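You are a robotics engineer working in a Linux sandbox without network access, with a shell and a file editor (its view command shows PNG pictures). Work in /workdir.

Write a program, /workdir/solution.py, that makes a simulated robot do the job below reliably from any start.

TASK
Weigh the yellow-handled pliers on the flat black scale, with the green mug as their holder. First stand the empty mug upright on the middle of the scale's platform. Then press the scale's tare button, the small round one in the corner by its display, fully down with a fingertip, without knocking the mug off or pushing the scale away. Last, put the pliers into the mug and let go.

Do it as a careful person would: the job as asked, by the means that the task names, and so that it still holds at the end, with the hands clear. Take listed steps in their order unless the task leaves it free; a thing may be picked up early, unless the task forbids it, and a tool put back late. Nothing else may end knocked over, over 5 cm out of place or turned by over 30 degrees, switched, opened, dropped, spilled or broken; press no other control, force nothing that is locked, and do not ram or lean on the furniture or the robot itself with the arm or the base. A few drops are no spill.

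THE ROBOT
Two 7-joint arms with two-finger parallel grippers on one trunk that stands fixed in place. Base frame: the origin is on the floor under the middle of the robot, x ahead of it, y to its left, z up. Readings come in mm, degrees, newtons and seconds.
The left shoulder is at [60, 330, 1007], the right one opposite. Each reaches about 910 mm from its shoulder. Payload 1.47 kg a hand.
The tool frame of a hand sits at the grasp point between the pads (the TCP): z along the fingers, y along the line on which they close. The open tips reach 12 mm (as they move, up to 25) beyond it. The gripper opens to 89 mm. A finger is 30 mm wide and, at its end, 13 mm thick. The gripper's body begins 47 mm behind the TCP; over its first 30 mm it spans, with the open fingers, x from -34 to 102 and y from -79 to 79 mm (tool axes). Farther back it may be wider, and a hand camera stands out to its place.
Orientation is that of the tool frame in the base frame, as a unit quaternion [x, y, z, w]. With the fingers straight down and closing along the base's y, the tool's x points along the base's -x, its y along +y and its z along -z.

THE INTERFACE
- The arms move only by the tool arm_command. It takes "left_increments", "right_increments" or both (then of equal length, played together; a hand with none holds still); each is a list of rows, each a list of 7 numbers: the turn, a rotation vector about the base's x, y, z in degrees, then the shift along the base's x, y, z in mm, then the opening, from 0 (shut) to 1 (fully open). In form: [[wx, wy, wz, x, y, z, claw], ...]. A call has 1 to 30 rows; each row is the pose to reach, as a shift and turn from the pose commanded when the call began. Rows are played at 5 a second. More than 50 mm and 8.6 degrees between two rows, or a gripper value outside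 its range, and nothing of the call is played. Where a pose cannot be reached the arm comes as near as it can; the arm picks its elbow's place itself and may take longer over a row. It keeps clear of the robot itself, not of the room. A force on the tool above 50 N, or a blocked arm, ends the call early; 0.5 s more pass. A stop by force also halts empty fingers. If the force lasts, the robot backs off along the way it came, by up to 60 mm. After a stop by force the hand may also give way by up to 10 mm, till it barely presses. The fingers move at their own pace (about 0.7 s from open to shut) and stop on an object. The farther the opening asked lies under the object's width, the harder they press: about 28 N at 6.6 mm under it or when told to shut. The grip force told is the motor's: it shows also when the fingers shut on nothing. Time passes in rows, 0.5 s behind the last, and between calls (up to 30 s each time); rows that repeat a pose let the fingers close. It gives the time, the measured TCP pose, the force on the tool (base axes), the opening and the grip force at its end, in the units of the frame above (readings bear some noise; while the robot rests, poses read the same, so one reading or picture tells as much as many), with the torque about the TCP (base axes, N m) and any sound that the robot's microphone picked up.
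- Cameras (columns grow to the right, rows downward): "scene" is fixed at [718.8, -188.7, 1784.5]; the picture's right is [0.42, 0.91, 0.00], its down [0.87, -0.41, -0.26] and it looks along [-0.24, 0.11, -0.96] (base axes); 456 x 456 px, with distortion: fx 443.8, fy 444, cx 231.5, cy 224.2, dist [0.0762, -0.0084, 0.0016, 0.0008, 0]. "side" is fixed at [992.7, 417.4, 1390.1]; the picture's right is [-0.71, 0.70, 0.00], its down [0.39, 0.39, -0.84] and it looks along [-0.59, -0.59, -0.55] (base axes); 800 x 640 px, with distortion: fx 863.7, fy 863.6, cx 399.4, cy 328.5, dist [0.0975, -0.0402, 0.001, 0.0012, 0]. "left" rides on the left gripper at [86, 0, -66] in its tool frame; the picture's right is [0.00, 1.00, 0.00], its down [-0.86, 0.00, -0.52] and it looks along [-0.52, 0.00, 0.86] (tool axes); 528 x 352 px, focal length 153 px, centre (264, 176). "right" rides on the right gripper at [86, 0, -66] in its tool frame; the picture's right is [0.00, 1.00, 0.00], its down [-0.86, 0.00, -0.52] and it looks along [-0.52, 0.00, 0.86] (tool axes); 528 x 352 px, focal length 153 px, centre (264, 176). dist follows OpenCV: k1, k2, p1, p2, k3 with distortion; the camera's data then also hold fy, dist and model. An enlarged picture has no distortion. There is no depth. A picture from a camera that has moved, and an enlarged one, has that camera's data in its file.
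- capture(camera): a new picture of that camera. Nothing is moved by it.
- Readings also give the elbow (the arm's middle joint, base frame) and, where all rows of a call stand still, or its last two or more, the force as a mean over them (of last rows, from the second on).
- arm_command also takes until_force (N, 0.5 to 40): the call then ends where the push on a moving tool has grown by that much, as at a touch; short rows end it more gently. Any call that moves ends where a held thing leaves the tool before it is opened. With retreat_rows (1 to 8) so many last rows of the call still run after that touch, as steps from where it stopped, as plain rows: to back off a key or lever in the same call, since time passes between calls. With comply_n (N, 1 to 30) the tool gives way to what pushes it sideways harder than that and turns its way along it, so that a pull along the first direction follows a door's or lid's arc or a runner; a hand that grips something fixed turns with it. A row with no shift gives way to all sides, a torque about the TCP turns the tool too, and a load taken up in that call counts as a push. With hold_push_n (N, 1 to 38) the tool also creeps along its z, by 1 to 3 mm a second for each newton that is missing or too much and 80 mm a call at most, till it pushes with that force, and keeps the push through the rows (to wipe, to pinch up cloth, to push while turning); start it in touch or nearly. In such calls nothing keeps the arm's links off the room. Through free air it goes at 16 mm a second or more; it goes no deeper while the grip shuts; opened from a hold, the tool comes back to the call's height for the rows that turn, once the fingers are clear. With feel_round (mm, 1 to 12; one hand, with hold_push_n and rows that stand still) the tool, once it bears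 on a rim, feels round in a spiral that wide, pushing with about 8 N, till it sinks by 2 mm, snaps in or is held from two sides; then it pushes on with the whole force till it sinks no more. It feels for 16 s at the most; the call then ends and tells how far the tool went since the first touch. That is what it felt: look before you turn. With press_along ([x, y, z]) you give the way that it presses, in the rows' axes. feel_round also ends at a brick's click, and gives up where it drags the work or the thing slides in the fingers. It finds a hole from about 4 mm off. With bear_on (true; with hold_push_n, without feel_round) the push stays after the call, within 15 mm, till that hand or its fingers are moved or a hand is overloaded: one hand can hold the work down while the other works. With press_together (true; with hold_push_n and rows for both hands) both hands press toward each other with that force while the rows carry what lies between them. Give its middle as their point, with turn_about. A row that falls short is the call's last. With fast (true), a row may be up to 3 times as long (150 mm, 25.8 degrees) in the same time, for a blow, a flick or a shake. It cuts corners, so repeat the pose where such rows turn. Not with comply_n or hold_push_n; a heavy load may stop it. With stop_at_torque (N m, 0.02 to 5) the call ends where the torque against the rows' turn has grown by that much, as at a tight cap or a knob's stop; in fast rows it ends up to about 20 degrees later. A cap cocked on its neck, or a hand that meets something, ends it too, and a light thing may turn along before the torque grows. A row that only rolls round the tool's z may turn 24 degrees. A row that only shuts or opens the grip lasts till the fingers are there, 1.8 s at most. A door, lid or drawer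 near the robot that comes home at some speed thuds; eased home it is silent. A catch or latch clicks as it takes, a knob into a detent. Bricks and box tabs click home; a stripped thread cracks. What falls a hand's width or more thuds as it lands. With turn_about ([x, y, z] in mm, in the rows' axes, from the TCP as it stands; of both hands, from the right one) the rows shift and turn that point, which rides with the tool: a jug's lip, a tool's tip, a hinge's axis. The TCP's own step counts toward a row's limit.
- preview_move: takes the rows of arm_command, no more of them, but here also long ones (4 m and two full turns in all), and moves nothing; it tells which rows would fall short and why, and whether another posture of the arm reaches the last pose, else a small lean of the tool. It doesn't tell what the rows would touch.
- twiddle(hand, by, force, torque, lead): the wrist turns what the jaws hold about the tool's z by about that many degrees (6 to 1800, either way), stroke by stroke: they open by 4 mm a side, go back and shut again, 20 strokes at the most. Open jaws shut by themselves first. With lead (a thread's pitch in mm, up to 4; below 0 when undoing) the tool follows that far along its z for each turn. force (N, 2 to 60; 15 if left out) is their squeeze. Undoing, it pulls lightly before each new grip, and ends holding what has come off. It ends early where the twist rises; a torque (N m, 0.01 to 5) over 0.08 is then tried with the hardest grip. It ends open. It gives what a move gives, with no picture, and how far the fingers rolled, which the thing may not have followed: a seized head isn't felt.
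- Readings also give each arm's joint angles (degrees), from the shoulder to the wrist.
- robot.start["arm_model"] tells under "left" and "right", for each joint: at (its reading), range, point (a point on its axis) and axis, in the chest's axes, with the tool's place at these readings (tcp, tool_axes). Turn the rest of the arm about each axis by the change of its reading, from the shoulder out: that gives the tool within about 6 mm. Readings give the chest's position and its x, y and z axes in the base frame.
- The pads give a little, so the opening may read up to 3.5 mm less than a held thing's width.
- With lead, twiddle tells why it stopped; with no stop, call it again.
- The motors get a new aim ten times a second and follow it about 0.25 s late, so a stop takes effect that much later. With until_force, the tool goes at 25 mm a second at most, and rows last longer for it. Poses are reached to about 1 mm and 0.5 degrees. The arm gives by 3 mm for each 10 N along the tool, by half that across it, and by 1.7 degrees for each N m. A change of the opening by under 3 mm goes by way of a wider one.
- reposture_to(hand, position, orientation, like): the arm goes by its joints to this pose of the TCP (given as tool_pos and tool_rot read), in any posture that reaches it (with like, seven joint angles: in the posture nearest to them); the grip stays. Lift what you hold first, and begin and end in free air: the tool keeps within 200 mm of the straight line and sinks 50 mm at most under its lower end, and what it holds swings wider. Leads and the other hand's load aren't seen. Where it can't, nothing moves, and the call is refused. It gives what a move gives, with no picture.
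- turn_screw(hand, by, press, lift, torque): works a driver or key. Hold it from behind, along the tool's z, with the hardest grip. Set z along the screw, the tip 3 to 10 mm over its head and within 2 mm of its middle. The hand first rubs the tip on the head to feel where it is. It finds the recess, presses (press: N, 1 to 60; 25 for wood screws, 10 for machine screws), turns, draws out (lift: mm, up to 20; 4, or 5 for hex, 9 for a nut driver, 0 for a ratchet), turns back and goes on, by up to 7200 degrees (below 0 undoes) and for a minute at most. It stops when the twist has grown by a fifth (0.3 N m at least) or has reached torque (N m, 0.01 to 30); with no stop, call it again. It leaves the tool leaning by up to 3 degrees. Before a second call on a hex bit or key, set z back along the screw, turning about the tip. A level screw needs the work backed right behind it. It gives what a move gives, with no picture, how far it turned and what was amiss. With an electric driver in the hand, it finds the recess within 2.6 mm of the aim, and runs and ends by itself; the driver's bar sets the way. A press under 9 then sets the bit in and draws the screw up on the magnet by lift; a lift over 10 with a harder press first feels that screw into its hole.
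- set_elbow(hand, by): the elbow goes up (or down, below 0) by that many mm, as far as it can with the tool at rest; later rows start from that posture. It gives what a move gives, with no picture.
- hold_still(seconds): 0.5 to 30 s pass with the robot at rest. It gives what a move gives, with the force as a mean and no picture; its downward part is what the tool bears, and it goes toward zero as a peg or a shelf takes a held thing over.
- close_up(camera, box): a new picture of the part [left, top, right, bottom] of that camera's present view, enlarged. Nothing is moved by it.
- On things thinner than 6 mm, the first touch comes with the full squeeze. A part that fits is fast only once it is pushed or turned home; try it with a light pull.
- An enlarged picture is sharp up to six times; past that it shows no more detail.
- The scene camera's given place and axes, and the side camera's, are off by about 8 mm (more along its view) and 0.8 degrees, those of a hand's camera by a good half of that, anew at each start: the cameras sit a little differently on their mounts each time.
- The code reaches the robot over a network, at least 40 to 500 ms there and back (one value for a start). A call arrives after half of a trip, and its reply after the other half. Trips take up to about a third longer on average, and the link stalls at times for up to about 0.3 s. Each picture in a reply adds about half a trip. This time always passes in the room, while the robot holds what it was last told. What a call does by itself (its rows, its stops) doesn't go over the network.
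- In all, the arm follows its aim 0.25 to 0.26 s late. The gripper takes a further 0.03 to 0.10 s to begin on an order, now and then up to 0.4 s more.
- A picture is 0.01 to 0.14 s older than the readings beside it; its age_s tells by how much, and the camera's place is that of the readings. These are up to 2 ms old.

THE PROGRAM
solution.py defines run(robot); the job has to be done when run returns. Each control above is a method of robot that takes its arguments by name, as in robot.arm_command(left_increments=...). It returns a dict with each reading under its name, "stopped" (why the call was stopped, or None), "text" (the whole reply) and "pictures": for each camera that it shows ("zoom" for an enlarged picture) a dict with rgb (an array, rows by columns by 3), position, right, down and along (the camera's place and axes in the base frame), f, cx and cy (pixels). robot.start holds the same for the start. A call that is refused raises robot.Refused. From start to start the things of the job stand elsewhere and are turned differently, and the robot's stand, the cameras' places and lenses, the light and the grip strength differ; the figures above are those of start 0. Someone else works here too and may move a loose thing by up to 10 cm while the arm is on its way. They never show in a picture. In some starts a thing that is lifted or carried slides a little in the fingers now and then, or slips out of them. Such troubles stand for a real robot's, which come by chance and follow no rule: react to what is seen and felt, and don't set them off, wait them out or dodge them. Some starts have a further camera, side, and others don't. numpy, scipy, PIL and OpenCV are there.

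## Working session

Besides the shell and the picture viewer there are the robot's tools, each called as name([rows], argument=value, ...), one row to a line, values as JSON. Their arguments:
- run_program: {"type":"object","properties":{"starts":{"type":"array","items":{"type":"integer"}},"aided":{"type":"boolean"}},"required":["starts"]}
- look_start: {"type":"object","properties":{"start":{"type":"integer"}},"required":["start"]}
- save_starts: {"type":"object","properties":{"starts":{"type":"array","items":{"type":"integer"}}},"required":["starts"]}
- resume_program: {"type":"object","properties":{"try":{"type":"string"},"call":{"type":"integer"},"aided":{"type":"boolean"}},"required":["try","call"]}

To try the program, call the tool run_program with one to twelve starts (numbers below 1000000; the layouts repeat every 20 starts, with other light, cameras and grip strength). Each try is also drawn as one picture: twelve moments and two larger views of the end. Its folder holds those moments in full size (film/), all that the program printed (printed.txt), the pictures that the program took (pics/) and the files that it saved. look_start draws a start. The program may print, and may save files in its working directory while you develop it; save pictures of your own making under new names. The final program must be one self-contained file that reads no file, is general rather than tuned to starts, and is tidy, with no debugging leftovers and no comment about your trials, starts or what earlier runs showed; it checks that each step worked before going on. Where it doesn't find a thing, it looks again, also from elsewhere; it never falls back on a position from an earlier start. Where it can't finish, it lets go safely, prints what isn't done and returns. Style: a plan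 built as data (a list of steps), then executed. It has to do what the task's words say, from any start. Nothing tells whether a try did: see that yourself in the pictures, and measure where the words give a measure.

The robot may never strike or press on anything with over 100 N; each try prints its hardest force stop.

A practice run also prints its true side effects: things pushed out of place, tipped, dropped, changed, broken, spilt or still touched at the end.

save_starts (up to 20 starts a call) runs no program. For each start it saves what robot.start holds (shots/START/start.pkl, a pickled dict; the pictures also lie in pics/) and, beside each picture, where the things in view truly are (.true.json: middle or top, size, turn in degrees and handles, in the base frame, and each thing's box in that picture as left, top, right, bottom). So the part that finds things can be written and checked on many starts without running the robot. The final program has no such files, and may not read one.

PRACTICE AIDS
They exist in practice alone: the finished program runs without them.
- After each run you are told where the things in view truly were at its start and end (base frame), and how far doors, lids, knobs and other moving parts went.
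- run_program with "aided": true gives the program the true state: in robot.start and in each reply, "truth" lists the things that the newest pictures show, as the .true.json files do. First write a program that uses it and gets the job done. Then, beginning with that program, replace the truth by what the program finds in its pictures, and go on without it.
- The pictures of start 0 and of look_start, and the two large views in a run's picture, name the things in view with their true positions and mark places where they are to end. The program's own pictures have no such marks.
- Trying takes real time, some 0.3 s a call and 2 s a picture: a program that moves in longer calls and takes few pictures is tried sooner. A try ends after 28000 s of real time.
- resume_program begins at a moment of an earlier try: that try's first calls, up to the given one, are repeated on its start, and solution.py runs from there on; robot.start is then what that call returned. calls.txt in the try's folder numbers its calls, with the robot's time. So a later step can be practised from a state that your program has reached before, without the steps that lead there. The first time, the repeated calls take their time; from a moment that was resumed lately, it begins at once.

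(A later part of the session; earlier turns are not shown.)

run_program(starts=[3013,3015,3018,3035,3038,3033,3006,3007,3009,3010,3016,3017])

```text
start 3013: the program ran to its end; ended at 788 s after 392 calls; force stops 0; side effects: none; picture: runs/024_start3013/film.png
truly, at the start (base frame, mm): mug middle [620.0, 600.0, 847.0], turned -76.0 degrees; kitchen scale pan top [362.0, 458.0, 818.0], turned 45.0 degrees; kitchen scale tare button middle [474.0, 424.0, 819.0], slid to -0.0 (shut 0.0, open 2.0); pliers middle [596.0, 158.0, 808.0], turned -151.0 degrees; kitchen scale middle [375.0, 445.0, 809.0], turned 45.0 degrees; duct tape roll middle [499.0, 253.0, 825.0], turned -7.0 degrees; tape strip middle [617.0, 380.0, 800.0], turned -42.0 degrees; pliers handle middle [576.0, 174.0, 809.0], turned to 0.0 degrees (shut 0.0, open 28.0)
truly, at the end (base frame, mm): mug middle [351.0, 443.0, 865.0], turned -124.0 degrees; kitchen scale pan top [362.0, 458.0, 818.0], turned 45.0 degrees; kitchen scale tare button middle [475.0, 424.0, 819.0], slid to -0.0 (shut 0.0, open 2.0); pliers middle [373.0, 459.0, 899.0], turned -37.0 degrees; pliers handle middle [362.0, 438.0, 909.0], turned to 0.0 degrees (shut 0.0, open 28.0); kitchen scale middle [375.0, 445.0, 809.0], turned 45.0 degrees; oil dish middle [516.0, -368.0, 820.0], turned -45.0 degrees; paint brush middle [665.0, -297.0, 808.0], turned 139.0 degrees; pencil middle [693.0, -233.0, 804.0], turned -53.0 degrees; seam roller middle [722.0, 13.0, 812.0], turned -77.0 degrees; eraser middle [781.0, -251.0, 806.0], turned -20.0 degrees
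truly, parts that move: kitchen scale tare button slides from 0 (shut) to 2 (open) mm: -0 at the start, -0 to 2 on the way, -0 at the end; pliers handle turns from 0 (shut) to 28 (open) degrees: 0 at the start, 0 to 0 on the way, 0 at the end; roller wheel turns from 0 (shut) to 360 (open) degrees: -0.2 at the start, -0.2 to -0.2 on the way, -0.2 at the end; tape release button slides from 0 (shut) to 3 (open) mm: -0 at the start, -0 to -0 on the way, -0 at the end; spray bottle trigger turns from 0 (shut) to 20 (open) degrees: -0 at the start, -0 to -0 on the way, -0 at the end; measuring tape slides from 0 (shut) to 50 (open) mm: 44 at the start, 44 to 50 on the way, 50 at the end
stand the mug on the middle of the platform: the mug can't be seen at the expected place
put the pliers into the mug: the right arm fell short
put the pliers into the mug: the right arm fell short
put the pliers into the mug: the right arm fell short
put the pliers into the mug: the right arm fell short
Done.
t=781 pics=194 real=1709

start 3015: the program ran to its end; ended at 244 s after 146 calls; force stops 0; side effects: none; picture: runs/024_start3015/film.png
truly, at the start (base frame, mm): mug middle [780.0, 23.0, 847.0], turned 157.0 degrees; kitchen scale pan top [580.0, 118.0, 818.0], turned 0.0 degrees; kitchen scale tare button middle [635.0, 14.0, 819.0], slid to -0.0 (shut 0.0, open 2.0); pliers middle [534.0, -293.0, 808.0], turned -21.0 degrees; kitchen scale middle [580.0, 100.0, 809.0], turned 0.0 degrees; duct tape roll middle [532.0, -124.0, 825.0], turned -52.0 degrees
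truly, at the end (base frame, mm): mug middle [564.0, 120.0, 865.0], turned 153.0 degrees; kitchen scale pan top [580.0, 118.0, 818.0], turned 0.0 degrees; kitchen scale tare button middle [635.0, 14.0, 819.0], slid to -0.0 (shut 0.0, open 2.0); pliers middle [580.0, 128.0, 903.0], turned 58.0 degrees; roller wheel middle [558.0, -389.0, 816.0], turned to -0.2 degrees (shut 0.0, open 360.0); seam roller middle [519.0, -451.0, 812.0], turned -122.0 degrees; pliers handle middle [603.0, 108.0, 914.0], turned to 6.0 degrees (shut 0.0, open 28.0); tape release button middle [596.0, -532.0, 817.0], slid to -0.0 (shut 0.0, open 3.0); tape measure middle [573.0, -559.0, 817.0], turned -21.0 degrees; tape strip middle [699.0, -410.0, 800.0], turned -86.0 degrees; duct tape roll middle [532.0, -124.0, 825.0], turned -52.0 degrees; measuring tape middle [610.0, -601.0, 817.0], slid to 44.0 (shut 0.0, open 50.0); kitchen scale middle [580.0, 100.0, 809.0], turned 0.0 degrees; pencil middle [325.0, -605.0, 804.0], turned -98.0 degrees; measuring tape middle [657.0, -619.0, 817.0], slid to 50.0 (shut 0.0, open 50.0); eraser middle [375.0, -680.0, 806.0], turned -65.0 degrees
truly, parts that move: kitchen scale tare button slides from 0 (shut) to 2 (open) mm: -0 at the start, -0 to 2 on the way, -0 at the end; pliers handle turns from 0 (shut) to 28 (open) degrees: 0 at the start, 0 to 6 on the way, 6 at the end; roller wheel turns from 0 (shut) to 360 (open) degrees: -0.2 at the start, -0.2 to -0.2 on the way, -0.2 at the end; tape release button slides from 0 (shut) to 3 (open) mm: -0 at the start, -0 to -0 on the way, -0 at the end; measuring tape slides from 0 (shut) to 50 (open) mm: 44 at the start, 44 to 50 on the way, 50 at the end
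stand the mug on the middle of the platform: the mug can't be seen at the expected place
Done.
t=234 pics=78 real=716

start 3018: the program ran to its end; ended at 277 s after 129 calls; force stops 0; side effects: none; picture: runs/024_start3018/film.png
truly, at the start (base frame, mm): mug middle [825.0, -9.0, 847.0], turned 118.0 degrees; kitchen scale pan top [580.0, 118.0, 818.0], turned 0.0 degrees; kitchen scale tare button middle [635.0, 14.0, 819.0], slid to -0.0 (shut 0.0, open 2.0); pliers middle [563.0, -237.0, 808.0], turned -175.0 degrees; kitchen scale middle [580.0, 100.0, 809.0], turned 0.0 degrees; duct tape roll middle [532.0, -124.0, 825.0], turned -52.0 degrees; pliers handle middle [550.0, -214.0, 809.0], turned to 0.0 degrees (shut 0.0, open 28.0)
truly, at the end (base frame, mm): mug middle [571.0, 130.0, 865.0], turned 121.0 degrees; kitchen scale pan top [580.0, 118.0, 818.0], turned 0.0 degrees; kitchen scale tare button middle [635.0, 14.0, 819.0], slid to -0.0 (shut 0.0, open 2.0); pliers middle [581.0, 126.0, 899.0], turned 41.0 degrees; roller wheel middle [558.0, -389.0, 816.0], turned to -0.2 degrees (shut 0.0, open 360.0); seam roller middle [519.0, -451.0, 812.0], turned -122.0 degrees; pliers handle middle [600.0, 111.0, 908.0], turned to 0.8 degrees (shut 0.0, open 28.0); tape release button middle [596.0, -532.0, 817.0], slid to -0.0 (shut 0.0, open 3.0); tape measure middle [573.0, -559.0, 817.0], turned -21.0 degrees; duct tape roll middle [532.0, -124.0, 825.0], turned -52.0 degrees; tape strip middle [699.0, -410.0, 800.0], turned -86.0 degrees; measuring tape middle [610.0, -601.0, 817.0], slid to 44.0 (shut 0.0, open 50.0); kitchen scale middle [580.0, 100.0, 809.0], turned 0.0 degrees; pencil middle [325.0, -605.0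, 804.0], turned -98.0 degrees; measuring tape middle [657.0, -619.0, 817.0], slid to 50.0 (shut 0.0, open 50.0)
truly, parts that move: kitchen scale tare button slides from 0 (shut) to 2 (open) mm: -0 at the start, -0 to 2 on the way, -0 at the end; pliers handle turns from 0 (shut) to 28 (open) degrees: 0 at the start, 0 to 0.8 on the way, 0.8 at the end; roller wheel turns from 0 (shut) to 360 (open) degrees: -0.2 at the start, -0.2 to -0.2 on the way, -0.2 at the end; tape release button slides from 0 (shut) to 3 (open) mm: -0 at the start, -0 to -0 on the way, -0 at the end; measuring tape slides from 0 (shut) to 50 (open) mm: 44 at the start, 44 to 50 on the way, 50 at the end
Done.
t=265 pics=66 real=815

start 3035: the program ran to its end; ended at 430 s after 188 calls; force stops 0; side effects: none; picture: runs/024_start3035/film.png
truly, at the start (base frame, mm): mug middle [780.0, 23.0, 847.0], turned 157.0 degrees; kitchen scale pan top [580.0, 118.0, 818.0], turned 0.0 degrees; kitchen scale tare button middle [635.0, 14.0, 819.0], slid to -0.0 (shut 0.0, open 2.0); pliers middle [534.0, -293.0, 808.0], turned -21.0 degrees; duct tape roll middle [532.0, -124.0, 825.0], turned -52.0 degrees; pliers handle middle [535.0, -319.0, 809.0], turned to 0.0 degrees (shut 0.0, open 28.0); kitchen scale middle [580.0, 100.0, 809.0], turned 0.0 degrees; roller wheel middle [558.0, -389.0, 816.0], turned to -0.2 degrees (shut 0.0, open 360.0)
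truly, at the end (base frame, mm): mug middle [564.0, 122.0, 865.0], turned 158.0 degrees; kitchen scale pan top [580.0, 118.0, 818.0], turned 0.0 degrees; kitchen scale tare button middle [635.0, 14.0, 819.0], slid to -0.0 (shut 0.0, open 2.0); pliers middle [579.0, 127.0, 899.0], turned 48.0 degrees; roller wheel middle [558.0, -389.0, 816.0], turned to -0.2 degrees (shut 0.0, open 360.0); seam roller middle [519.0, -451.0, 812.0], turned -122.0 degrees; pliers handle middle [601.0, 114.0, 908.0], turned to 0.6 degrees (shut 0.0, open 28.0); tape release button middle [596.0, -532.0, 817.0], slid to -0.0 (shut 0.0, open 3.0); tape measure middle [573.0, -559.0, 817.0], turned -21.0 degrees; duct tape roll middle [532.0, -124.0, 825.0], turned -52.0 degrees; tape strip middle [699.0, -410.0, 800.0], turned -86.0 degrees; measuring tape middle [610.0, -601.0, 817.0], slid to 44.0 (shut 0.0, open 50.0); kitchen scale middle [580.0, 100.0, 809.0], turned 0.0 degrees; pencil middle [325.0, -605.0, 804.0], turned -98.0 degrees; measuring tape middle [657.0, -619.0, 817.0], slid to 50.0 (shut 0.0, open 50.0)
truly, parts that move: kitchen scale tare button slides from 0 (shut) to 2 (open) mm: -0 at the start, -0 to 2 on the way, -0 at the end; pliers handle turns from 0 (shut) to 28 (open) degrees: 0 at the start, 0 to 0.6 on the way, 0.6 at the end; roller wheel turns from 0 (shut) to 360 (open) degrees: -0.2 at the start, -0.2 to -0.2 on the way, -0.2 at the end; tape release button slides from 0 (shut) to 3 (open) mm: -0 at the start, -0 to -0 on the way, -0 at the end; measuring tape slides from 0 (shut) to 50 (open) mm: 44 at the start, 44 to 50 on the way, 50 at the end
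put the pliers into the mug: the right arm stopped: stopped in row 9 (right hand): the held thing left the tool; the commanded pose is now the measured one
Done.
t=419 pics=95 real=1114

start 3038: the program ran to its end; ended at 260 s after 129 calls; force stops 0; side effects: none; picture: runs/024_start3038/film.png
truly, at the start (base frame, mm): mug middle [825.0, -9.0, 847.0], turned 118.0 degrees; kitchen scale pan top [580.0, 118.0, 818.0], turned 0.0 degrees; kitchen scale tare button middle [635.0, 14.0, 819.0], slid to -0.0 (shut 0.0, open 2.0); pliers middle [563.0, -237.0, 808.0], turned -175.0 degrees; duct tape roll middle [532.0, -124.0, 825.0], turned -52.0 degrees; pliers handle middle [550.0, -214.0, 809.0], turned to 0.0 degrees (shut 0.0, open 28.0); kitchen scale middle [580.0, 100.0, 809.0], turned 0.0 degrees
truly, at the end (base frame, mm): mug middle [569.0, 129.0, 865.0], turned 126.0 degrees; kitchen scale pan top [580.0, 118.0, 818.0], turned 0.0 degrees; kitchen scale tare button middle [635.0, 14.0, 819.0], slid to -0.0 (shut 0.0, open 2.0); pliers middle [580.0, 126.0, 899.0], turned 42.0 degrees; roller wheel middle [558.0, -389.0, 816.0], turned to -0.2 degrees (shut 0.0, open 360.0); seam roller middle [519.0, -451.0, 812.0], turned -122.0 degrees; pliers handle middle [600.0, 111.0, 908.0], turned to 0.1 degrees (shut 0.0, open 28.0); tape release button middle [596.0, -532.0, 817.0], slid to -0.0 (shut 0.0, open 3.0); tape measure middle [573.0, -559.0, 817.0], turned -21.0 degrees; tape strip middle [699.0, -410.0, 800.0], turned -86.0 degrees; measuring tape middle [610.0, -601.0, 817.0], slid to 44.0 (shut 0.0, open 50.0); duct tape roll middle [532.0, -124.0, 825.0], turned -52.0 degrees; kitchen scale middle [580.0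, 100.0, 809.0], turned 0.0 degrees; pencil middle [325.0, -605.0, 804.0], turned -98.0 degrees; measuring tape middle [657.0, -619.0, 817.0], slid to 50.0 (shut 0.0, open 50.0); eraser middle [375.0, -680.0, 806.0], turned -65.0 degrees
truly, parts that move: kitchen scale tare button slides from 0 (shut) to 2 (open) mm: -0 at the start, -0 to 2 on the way, -0 at the end; pliers handle turns from 0 (shut) to 28 (open) degrees: 0 at the start, 0 to 0.1 on the way, 0.1 at the end; roller wheel turns from 0 (shut) to 360 (open) degrees: -0.2 at the start, -0.2 to -0.2 on the way, -0.2 at the end; tape release button slides from 0 (shut) to 3 (open) mm: -0 at the start, -0 to -0 on the way, -0 at the end; measuring tape slides from 0 (shut) to 50 (open) mm: 44 at the start, 44 to 50 on the way, 50 at the end
Done.
t=248 pics=66 real=732

start 3033: the program ran to its end; ended at 792 s after 406 calls; force stops 0; side effects: none; picture: runs/024_start3033/film.png
truly, at the start (base frame, mm): mug middle [620.0, 600.0, 847.0], turned -76.0 degrees; kitchen scale pan top [362.0, 458.0, 818.0], turned 45.0 degrees; kitchen scale tare button middle [474.0, 424.0, 819.0], slid to -0.0 (shut 0.0, open 2.0); pliers middle [596.0, 158.0, 808.0], turned -151.0 degrees; duct tape roll middle [499.0, 254.0, 825.0], turned -7.0 degrees; pliers handle middle [576.0, 174.0, 809.0], turned to 0.0 degrees (shut 0.0, open 28.0); roller wheel middle [705.0, 85.0, 816.0], turned to -0.2 degrees (shut 0.0, open 360.0); seam roller middle [722.0, 14.0, 812.0], turned -77.0 degrees
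truly, at the end (base frame, mm): mug middle [351.0, 443.0, 865.0], turned -127.0 degrees; kitchen scale pan top [362.0, 458.0, 818.0], turned 45.0 degrees; kitchen scale tare button middle [474.0, 424.0, 819.0], slid to -0.0 (shut 0.0, open 2.0); pliers middle [377.0, 459.0, 903.0], turned -27.0 degrees; pliers handle middle [364.0, 435.0, 913.0], turned to 3.8 degrees (shut 0.0, open 28.0); pencil middle [693.0, -233.0, 804.0], turned -53.0 degrees; paint brush middle [665.0, -297.0, 808.0], turned 139.0 degrees; kitchen scale middle [375.0, 446.0, 809.0], turned 45.0 degrees; seam roller middle [722.0, 14.0, 812.0], turned -77.0 degrees
truly, parts that move: kitchen scale tare button slides from 0 (shut) to 2 (open) mm: -0 at the start, -0 to 2 on the way, -0 at the end; pliers handle turns from 0 (shut) to 28 (open) degrees: 0 at the start, 0 to 3.8 on the way, 3.8 at the end; roller wheel turns from 0 (shut) to 360 (open) degrees: -0.2 at the start, -0.2 to -0.2 on the way, -0.2 at the end; tape release button slides from 0 (shut) to 3 (open) mm: -0 at the start, -0 to -0 on the way, -0 at the end; measuring tape slides from 0 (shut) to 50 (open) mm: 44 at the start, 44 to 50 on the way, 50 at the end
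stand the mug on the middle of the platform: the left arm stopped: stopped in row 9 (left hand): the held thing left the tool; the commanded pose is now the measured one
put the pliers into the mug: the right arm fell short
put the pliers into the mug: the right arm fell short
put the pliers into the mug: the right arm fell short
put the pliers into the mug: the right arm fell short
Done.
t=785 pics=200 real=1627

start 3006: the program ran to its end; ended at 216 s after 128 calls; force stops 0; side effects: none; picture: runs/024_start3006/film.png
truly, at the start (base frame, mm): mug middle [882.0, 44.0, 847.0], turned 69.0 degrees; kitchen scale pan top [580.0, 168.0, 818.0], turned 0.0 degrees; kitchen scale tare button middle [635.0, 64.0, 819.0], slid to -0.0 (shut 0.0, open 2.0); pliers middle [530.0, -240.0, 808.0], turned -37.0 degrees; kitchen scale middle [580.0, 150.0, 809.0], turned 0.0 degrees; duct tape roll middle [532.0, -74.0, 825.0], turned -52.0 degrees
truly, at the end (base frame, mm): mug middle [581.0, 184.0, 865.0], turned 80.0 degrees; kitchen scale pan top [580.0, 168.0, 818.0], turned 0.0 degrees; kitchen scale tare button middle [635.0, 64.0, 819.0], slid to -0.0 (shut 0.0, open 2.0); pliers middle [579.0, 182.0, 904.0], turned 58.0 degrees; roller wheel middle [558.0, -339.0, 816.0], turned to -0.2 degrees (shut 0.0, open 360.0); seam roller middle [519.0, -401.0, 812.0], turned -122.0 degrees; pliers handle middle [601.0, 164.0, 914.0], turned to 5.3 degrees (shut 0.0, open 28.0); tape release button middle [596.0, -482.0, 817.0], slid to -0.0 (shut 0.0, open 3.0); tape measure middle [573.0, -509.0, 817.0], turned -21.0 degrees; tape strip middle [699.0, -360.0, 800.0], turned -86.0 degrees; measuring tape middle [610.0, -551.0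, 817.0], slid to 44.0 (shut 0.0, open 50.0); kitchen scale middle [580.0, 150.0, 809.0], turned 0.0 degrees; duct tape roll middle [532.0, -74.0, 825.0], turned -52.0 degrees; pencil middle [325.0, -555.0, 804.0], turned -98.0 degrees; measuring tape middle [657.0, -569.0, 817.0], slid to 50.0 (shut 0.0, open 50.0); eraser middle [375.0, -630.0, 806.0], turned -65.0 degrees
truly, parts that move: kitchen scale tare button slides from 0 (shut) to 2 (open) mm: -0 at the start, -0 to 2 on the way, -0 at the end; pliers handle turns from 0 (shut) to 28 (open) degrees: 0 at the start, 0 to 5.3 on the way, 5.3 at the end; roller wheel turns from 0 (shut) to 360 (open) degrees: -0.2 at the start, -0.2 to -0.2 on the way, -0.2 at the end; tape release button slides from 0 (shut) to 3 (open) mm: -0 at the start, -0 to -0 on the way, -0 at the end; measuring tape slides from 0 (shut) to 50 (open) mm: 44 at the start, 44 to 50 on the way, 50 at the end
Done.
t=208 pics=66 real=596

start 3007: the program ran to its end; ended at 320 s after 178 calls; force stops 0; side effects: none; picture: runs/024_start3007/film.png
truly, at the start (base frame, mm): mug middle [886.0, 51.0, 847.0], turned -32.0 degrees; kitchen scale pan top [580.0, 168.0, 818.0], turned 0.0 degrees; kitchen scale tare button middle [635.0, 64.0, 819.0], slid to -0.0 (shut 0.0, open 2.0); pliers middle [581.0, -275.0, 808.0], turned 5.0 degrees; duct tape roll middle [532.0, -74.0, 825.0], turned -52.0 degrees; kitchen scale middle [580.0, 150.0, 809.0], turned 0.0 degrees
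truly, at the end (base frame, mm): mug middle [596.0, 162.0, 865.0], turned -10.0 degrees; kitchen scale pan top [580.0, 168.0, 818.0], turned 0.0 degrees; kitchen scale tare button middle [635.0, 64.0, 819.0], slid to -0.0 (shut 0.0, open 2.0); pliers middle [578.0, 177.0, 899.0], turned 45.0 degrees; roller wheel middle [558.0, -339.0, 816.0], turned to -0.2 degrees (shut 0.0, open 360.0); seam roller middle [519.0, -401.0, 812.0], turned -122.0 degrees; pliers handle middle [598.0, 163.0, 908.0], turned to 0.5 degrees (shut 0.0, open 28.0); tape release button middle [596.0, -482.0, 817.0], slid to -0.0 (shut 0.0, open 3.0); tape measure middle [573.0, -509.0, 817.0], turned -21.0 degrees; tape strip middle [699.0, -360.0, 800.0], turned -86.0 degrees; kitchen scale middle [580.0, 150.0, 809.0], turned 0.0 degrees; duct tape roll middle [532.0, -74.0, 825.0], turned -52.0 degrees; pencil middle [325.0, -555.0, 804.0], turned -98.0 degrees; measuring tape middle [657.0, -569.0, 817.0], slid to 50.0 (shut 0.0, open 50.0); paint brush middle [260.0, -580.0, 808.0], turned 94.0 degrees; measuring tape middle [704.0, -587.0, 817.0], slid to 50.0 (shut 0.0, open 50.0)
truly, parts that move: kitchen scale tare button slides from 0 (shut) to 2 (open) mm: -0 at the start, -0 to 2 on the way, -0 at the end; pliers handle turns from 0 (shut) to 28 (open) degrees: 0 at the start, 0 to 28 on the way, 0.5 at the end; roller wheel turns from 0 (shut) to 360 (open) degrees: -0.2 at the start, -0.2 to -0.2 on the way, -0.2 at the end; tape release button slides from 0 (shut) to 3 (open) mm: -0 at the start, -0 to -0 on the way, -0 at the end; measuring tape slides from 0 (shut) to 50 (open) mm: 50 at the start, 44 to 50 on the way, 50 at the end
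put the pliers into the mug: the pliers can't be seen at the expected place
Done.
t=313 pics=91 real=899

start 3009: the program ran to its end; ended at 216 s after 128 calls; force stops 0; side effects: none; picture: runs/024_start3009/film.png
truly, at the start (base frame, mm): mug middle [847.0, 86.0, 847.0], turned -159.0 degrees; kitchen scale pan top [580.0, 168.0, 818.0], turned 0.0 degrees; kitchen scale tare button middle [635.0, 64.0, 819.0], slid to -0.0 (shut 0.0, open 2.0); pliers middle [570.0, -260.0, 808.0], turned 0.0 degrees; duct tape roll middle [532.0, -74.0, 825.0], turned -52.0 degrees; pliers handle middle [581.0, -284.0, 809.0], turned to 0.0 degrees (shut 0.0, open 28.0); roller wheel middle [558.0, -339.0, 816.0], turned to -0.2 degrees (shut 0.0, open 360.0); seam roller middle [519.0, -401.0, 812.0], turned -122.0 degrees
truly, at the end (base frame, mm): mug middle [563.0, 156.0, 865.0], turned -159.0 degrees; kitchen scale pan top [580.0, 168.0, 818.0], turned 0.0 degrees; kitchen scale tare button middle [635.0, 64.0, 819.0], slid to -0.0 (shut 0.0, open 2.0); pliers middle [580.0, 174.0, 899.0], turned 45.0 degrees; seam roller middle [519.0, -401.0, 812.0], turned -122.0 degrees; pliers handle middle [600.0, 160.0, 909.0], turned to 0.6 degrees (shut 0.0, open 28.0); roller wheel middle [558.0, -339.0, 816.0], turned to -0.2 degrees (shut 0.0, open 360.0); tape release button middle [596.0, -482.0, 817.0], slid to -0.0 (shut 0.0, open 3.0); tape measure middle [573.0, -509.0, 817.0], turned -21.0 degrees; kitchen scale middle [580.0, 150.0, 809.0], turned 0.0 degrees; tape strip middle [699.0, -360.0, 800.0], turned -86.0 degrees; pencil middle [325.0, -555.0, 804.0], turned -98.0 degrees; measuring tape middle [657.0, -569.0, 817.0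], slid to 50.0 (shut 0.0, open 50.0); duct tape roll middle [532.0, -74.0, 825.0], turned -52.0 degrees; eraser middle [375.0, -630.0, 806.0], turned -65.0 degrees; paint brush middle [260.0, -580.0, 808.0], turned 94.0 degrees
truly, parts that move: kitchen scale tare button slides from 0 (shut) to 2 (open) mm: -0 at the start, -0 to 2 on the way, -0 at the end; pliers handle turns from 0 (shut) to 28 (open) degrees: 0 at the start, 0 to 0.6 on the way, 0.6 at the end; roller wheel turns from 0 (shut) to 360 (open) degrees: -0.2 at the start, -0.2 to -0.2 on the way, -0.2 at the end; tape release button slides from 0 (shut) to 3 (open) mm: -0 at the start, -0 to -0 on the way, -0 at the end; measuring tape slides from 0 (shut) to 50 (open) mm: 50 at the start, 44 to 50 on the way, 50 at the end; measuring tape hook slides from 0 (shut) to 50 (open) mm: 50 at the start, 50 to 50 on the way, 50 at the end
Done.
t=207 pics=66 real=684

start 3010: the program ran to its end; ended at 273 s after 128 calls; force stops 0; side effects: none; picture: runs/024_start3010/film.png
truly, at the start (base frame, mm): mug middle [754.0, -14.0, 847.0], turned -83.0 degrees; kitchen scale pan top [580.0, 118.0, 818.0], turned 0.0 degrees; kitchen scale tare button middle [635.0, 14.0, 819.0], slid to -0.0 (shut 0.0, open 2.0); pliers middle [519.0, -270.0, 808.0], turned 173.0 degrees; duct tape roll middle [532.0, -124.0, 825.0], turned -52.0 degrees; pliers handle middle [512.0, -245.0, 809.0], turned to 0.0 degrees (shut 0.0, open 28.0); roller wheel middle [558.0, -389.0, 816.0], turned to -0.2 degrees (shut 0.0, open 360.0)
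truly, at the end (base frame, mm): mug middle [572.0, 100.0, 865.0], turned -115.0 degrees; kitchen scale pan top [580.0, 118.0, 818.0], turned 0.0 degrees; kitchen scale tare button middle [635.0, 14.0, 819.0], slid to -0.0 (shut 0.0, open 2.0); pliers middle [579.0, 129.0, 899.0], turned 45.0 degrees; roller wheel middle [558.0, -389.0, 816.0], turned to -0.2 degrees (shut 0.0, open 360.0); seam roller middle [519.0, -451.0, 812.0], turned -122.0 degrees; pliers handle middle [599.0, 114.0, 908.0], turned to 0.9 degrees (shut 0.0, open 28.0); tape release button middle [596.0, -532.0, 817.0], slid to -0.0 (shut 0.0, open 3.0); tape measure middle [573.0, -559.0, 817.0], turned -21.0 degrees; duct tape roll middle [532.0, -124.0, 825.0], turned -52.0 degrees; tape strip middle [699.0, -410.0, 800.0], turned -86.0 degrees; kitchen scale middle [580.0, 100.0, 809.0], turned 0.0 degrees; pencil middle [325.0, -605.0, 804.0], turned -98.0 degrees; measuring tape middle [657.0, -619.0, 817.0], slid to 50.0 (shut 0.0, open 50.0)
truly, parts that move: kitchen scale tare button slides from 0 (shut) to 2 (open) mm: -0 at the start, -0 to 2 on the way, -0 at the end; pliers handle turns from 0 (shut) to 28 (open) degrees: 0 at the start, 0 to 0.9 on the way, 0.9 at the end; roller wheel turns from 0 (shut) to 360 (open) degrees: -0.2 at the start, -0.2 to -0.2 on the way, -0.2 at the end; measuring tape slides from 0 (shut) to 50 (open) mm: 50 at the start, 44 to 50 on the way, 50 at the end; tape release button slides from 0 (shut) to 3 (open) mm: -0 at the start, -0 to -0 on the way, -0 at the end
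Done.
t=261 pics=66 real=830

start 3016: the program ran to its end; ended at 262 s after 128 calls; force stops 0; side effects: none; picture: runs/024_start3016/film.png
truly, at the start (base frame, mm): mug middle [841.0, -52.0, 847.0], turned -85.0 degrees; kitchen scale pan top [580.0, 68.0, 818.0], turned 0.0 degrees; kitchen scale tare button middle [635.0, -36.0, 819.0], slid to -0.0 (shut 0.0, open 2.0); pliers middle [615.0, -352.0, 808.0], turned -14.0 degrees; duct tape roll middle [532.0, -174.0, 825.0], turned -52.0 degrees; roller wheel middle [559.0, -438.0, 816.0], turned to -0.2 degrees (shut 0.0, open 360.0); pliers handle middle [619.0, -378.0, 809.0], turned to 0.0 degrees (shut 0.0, open 28.0); kitchen scale middle [580.0, 50.0, 809.0], turned 0.0 degrees; seam roller middle [520.0, -501.0, 812.0], turned -122.0 degrees; tape strip middle [705.0, -168.0, 800.0], turned -87.0 degrees
truly, at the end (base frame, mm): mug middle [572.0, 50.0, 865.0], turned -116.0 degrees; kitchen scale pan top [580.0, 68.0, 818.0], turned 0.0 degrees; kitchen scale tare button middle [635.0, -36.0, 819.0], slid to -0.0 (shut 0.0, open 2.0); pliers middle [580.0, 78.0, 899.0], turned 40.0 degrees; roller wheel middle [559.0, -438.0, 816.0], turned to -0.2 degrees (shut 0.0, open 360.0); seam roller middle [520.0, -501.0, 812.0], turned -122.0 degrees; pliers handle middle [599.0, 62.0, 908.0], turned to 0.5 degrees (shut 0.0, open 28.0); tape release button middle [596.0, -581.0, 817.0], slid to -0.0 (shut 0.0, open 3.0); tape measure middle [573.0, -608.0, 817.0], turned -21.0 degrees; tape strip middle [699.0, -460.0, 800.0], turned -85.0 degrees; duct tape roll middle [532.0, -174.0, 825.0], turned -52.0 degrees; measuring tape middle [611.0, -651.0, 817.0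], slid to 44.0 (shut 0.0, open 50.0); pencil middle [325.0, -655.0, 804.0], turned -98.0 degrees; kitchen scale middle [580.0, 50.0, 809.0], turned 0.0 degrees; measuring tape middle [657.0, -669.0, 817.0], slid to 50.0 (shut 0.0, open 50.0); paint brush middle [260.0, -680.0, 808.0], turned 94.0 degrees
truly, parts that move: kitchen scale tare button slides from 0 (shut) to 2 (open) mm: -0 at the start, -0 to 2 on the way, -0 at the end; roller wheel turns from 0 (shut) to 360 (open) degrees: -0.2 at the start, -0.2 to -0.2 on the way, -0.2 at the end; pliers handle turns from 0 (shut) to 28 (open) degrees: 0 at the start, 0 to 0.5 on the way, 0.5 at the end; tape release button slides from 0 (shut) to 3 (open) mm: -0 at the start, -0 to -0 on the way, -0 at the end; measuring tape slides from 0 (shut) to 50 (open) mm: 44 at the start, 44 to 50 on the way, 50 at the end
Done.
t=250 pics=66 real=807

start 3017: the program ran to its end; ended at 233 s after 128 calls; force stops 0; side effects: none; picture: runs/024_start3017/film.png
truly, at the start (base frame, mm): mug middle [845.0, 26.0, 847.0], turned 3.0 degrees; kitchen scale pan top [580.0, 118.0, 818.0], turned 0.0 degrees; kitchen scale tare button middle [635.0, 14.0, 819.0], slid to -0.0 (shut 0.0, open 2.0); pliers middle [563.0, -288.0, 808.0], turned -141.0 degrees; duct tape roll middle [532.0, -124.0, 825.0], turned -52.0 degrees; pliers handle middle [540.0, -276.0, 809.0], turned to 0.0 degrees (shut 0.0, open 28.0); kitchen scale middle [580.0, 100.0, 809.0], turned 0.0 degrees
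truly, at the end (base frame, mm): mug middle [599.0, 116.0, 865.0], turned 4.0 degrees; kitchen scale pan top [580.0, 118.0, 818.0], turned 0.0 degrees; kitchen scale tare button middle [635.0, 14.0, 819.0], slid to -0.0 (shut 0.0, open 2.0); pliers middle [581.0, 127.0, 900.0], turned 42.0 degrees; roller wheel middle [558.0, -389.0, 816.0], turned to -0.2 degrees (shut 0.0, open 360.0); seam roller middle [519.0, -451.0, 812.0], turned -122.0 degrees; pliers handle middle [601.0, 113.0, 908.0], turned to 0.2 degrees (shut 0.0, open 28.0); tape release button middle [596.0, -532.0, 817.0], slid to -0.0 (shut 0.0, open 3.0); tape measure middle [573.0, -559.0, 817.0], turned -21.0 degrees; duct tape roll middle [532.0, -124.0, 825.0], turned -52.0 degrees; tape strip middle [699.0, -410.0, 800.0], turned -86.0 degrees; measuring tape middle [610.0, -601.0, 817.0], slid to 44.0 (shut 0.0, open 50.0); kitchen scale middle [580.0, 100.0, 809.0], turned 0.0 degrees; pencil middle [325.0, -605.0, 804.0], turned -98.0 degrees; measuring tape middle [657.0, -619.0, 817.0], slid to 50.0 (shut 0.0, open 50.0)
truly, parts that move: kitchen scale tare button slides from 0 (shut) to 2 (open) mm: -0 at the start, -0 to 2 on the way, -0 at the end; pliers handle turns from 0 (shut) to 28 (open) degrees: 0 at the start, 0 to 0.2 on the way, 0.2 at the end; roller wheel turns from 0 (shut) to 360 (open) degrees: -0.2 at the start, -0.2 to -0.2 on the way, -0.2 at the end; tape release button slides from 0 (shut) to 3 (open) mm: -0 at the start, -0 to -0 on the way, -0 at the end; measuring tape slides from 0 (shut) to 50 (open) mm: 44 at the start, 44 to 50 on the way, 50 at the end
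Done.
t=222 pics=66 real=716
```

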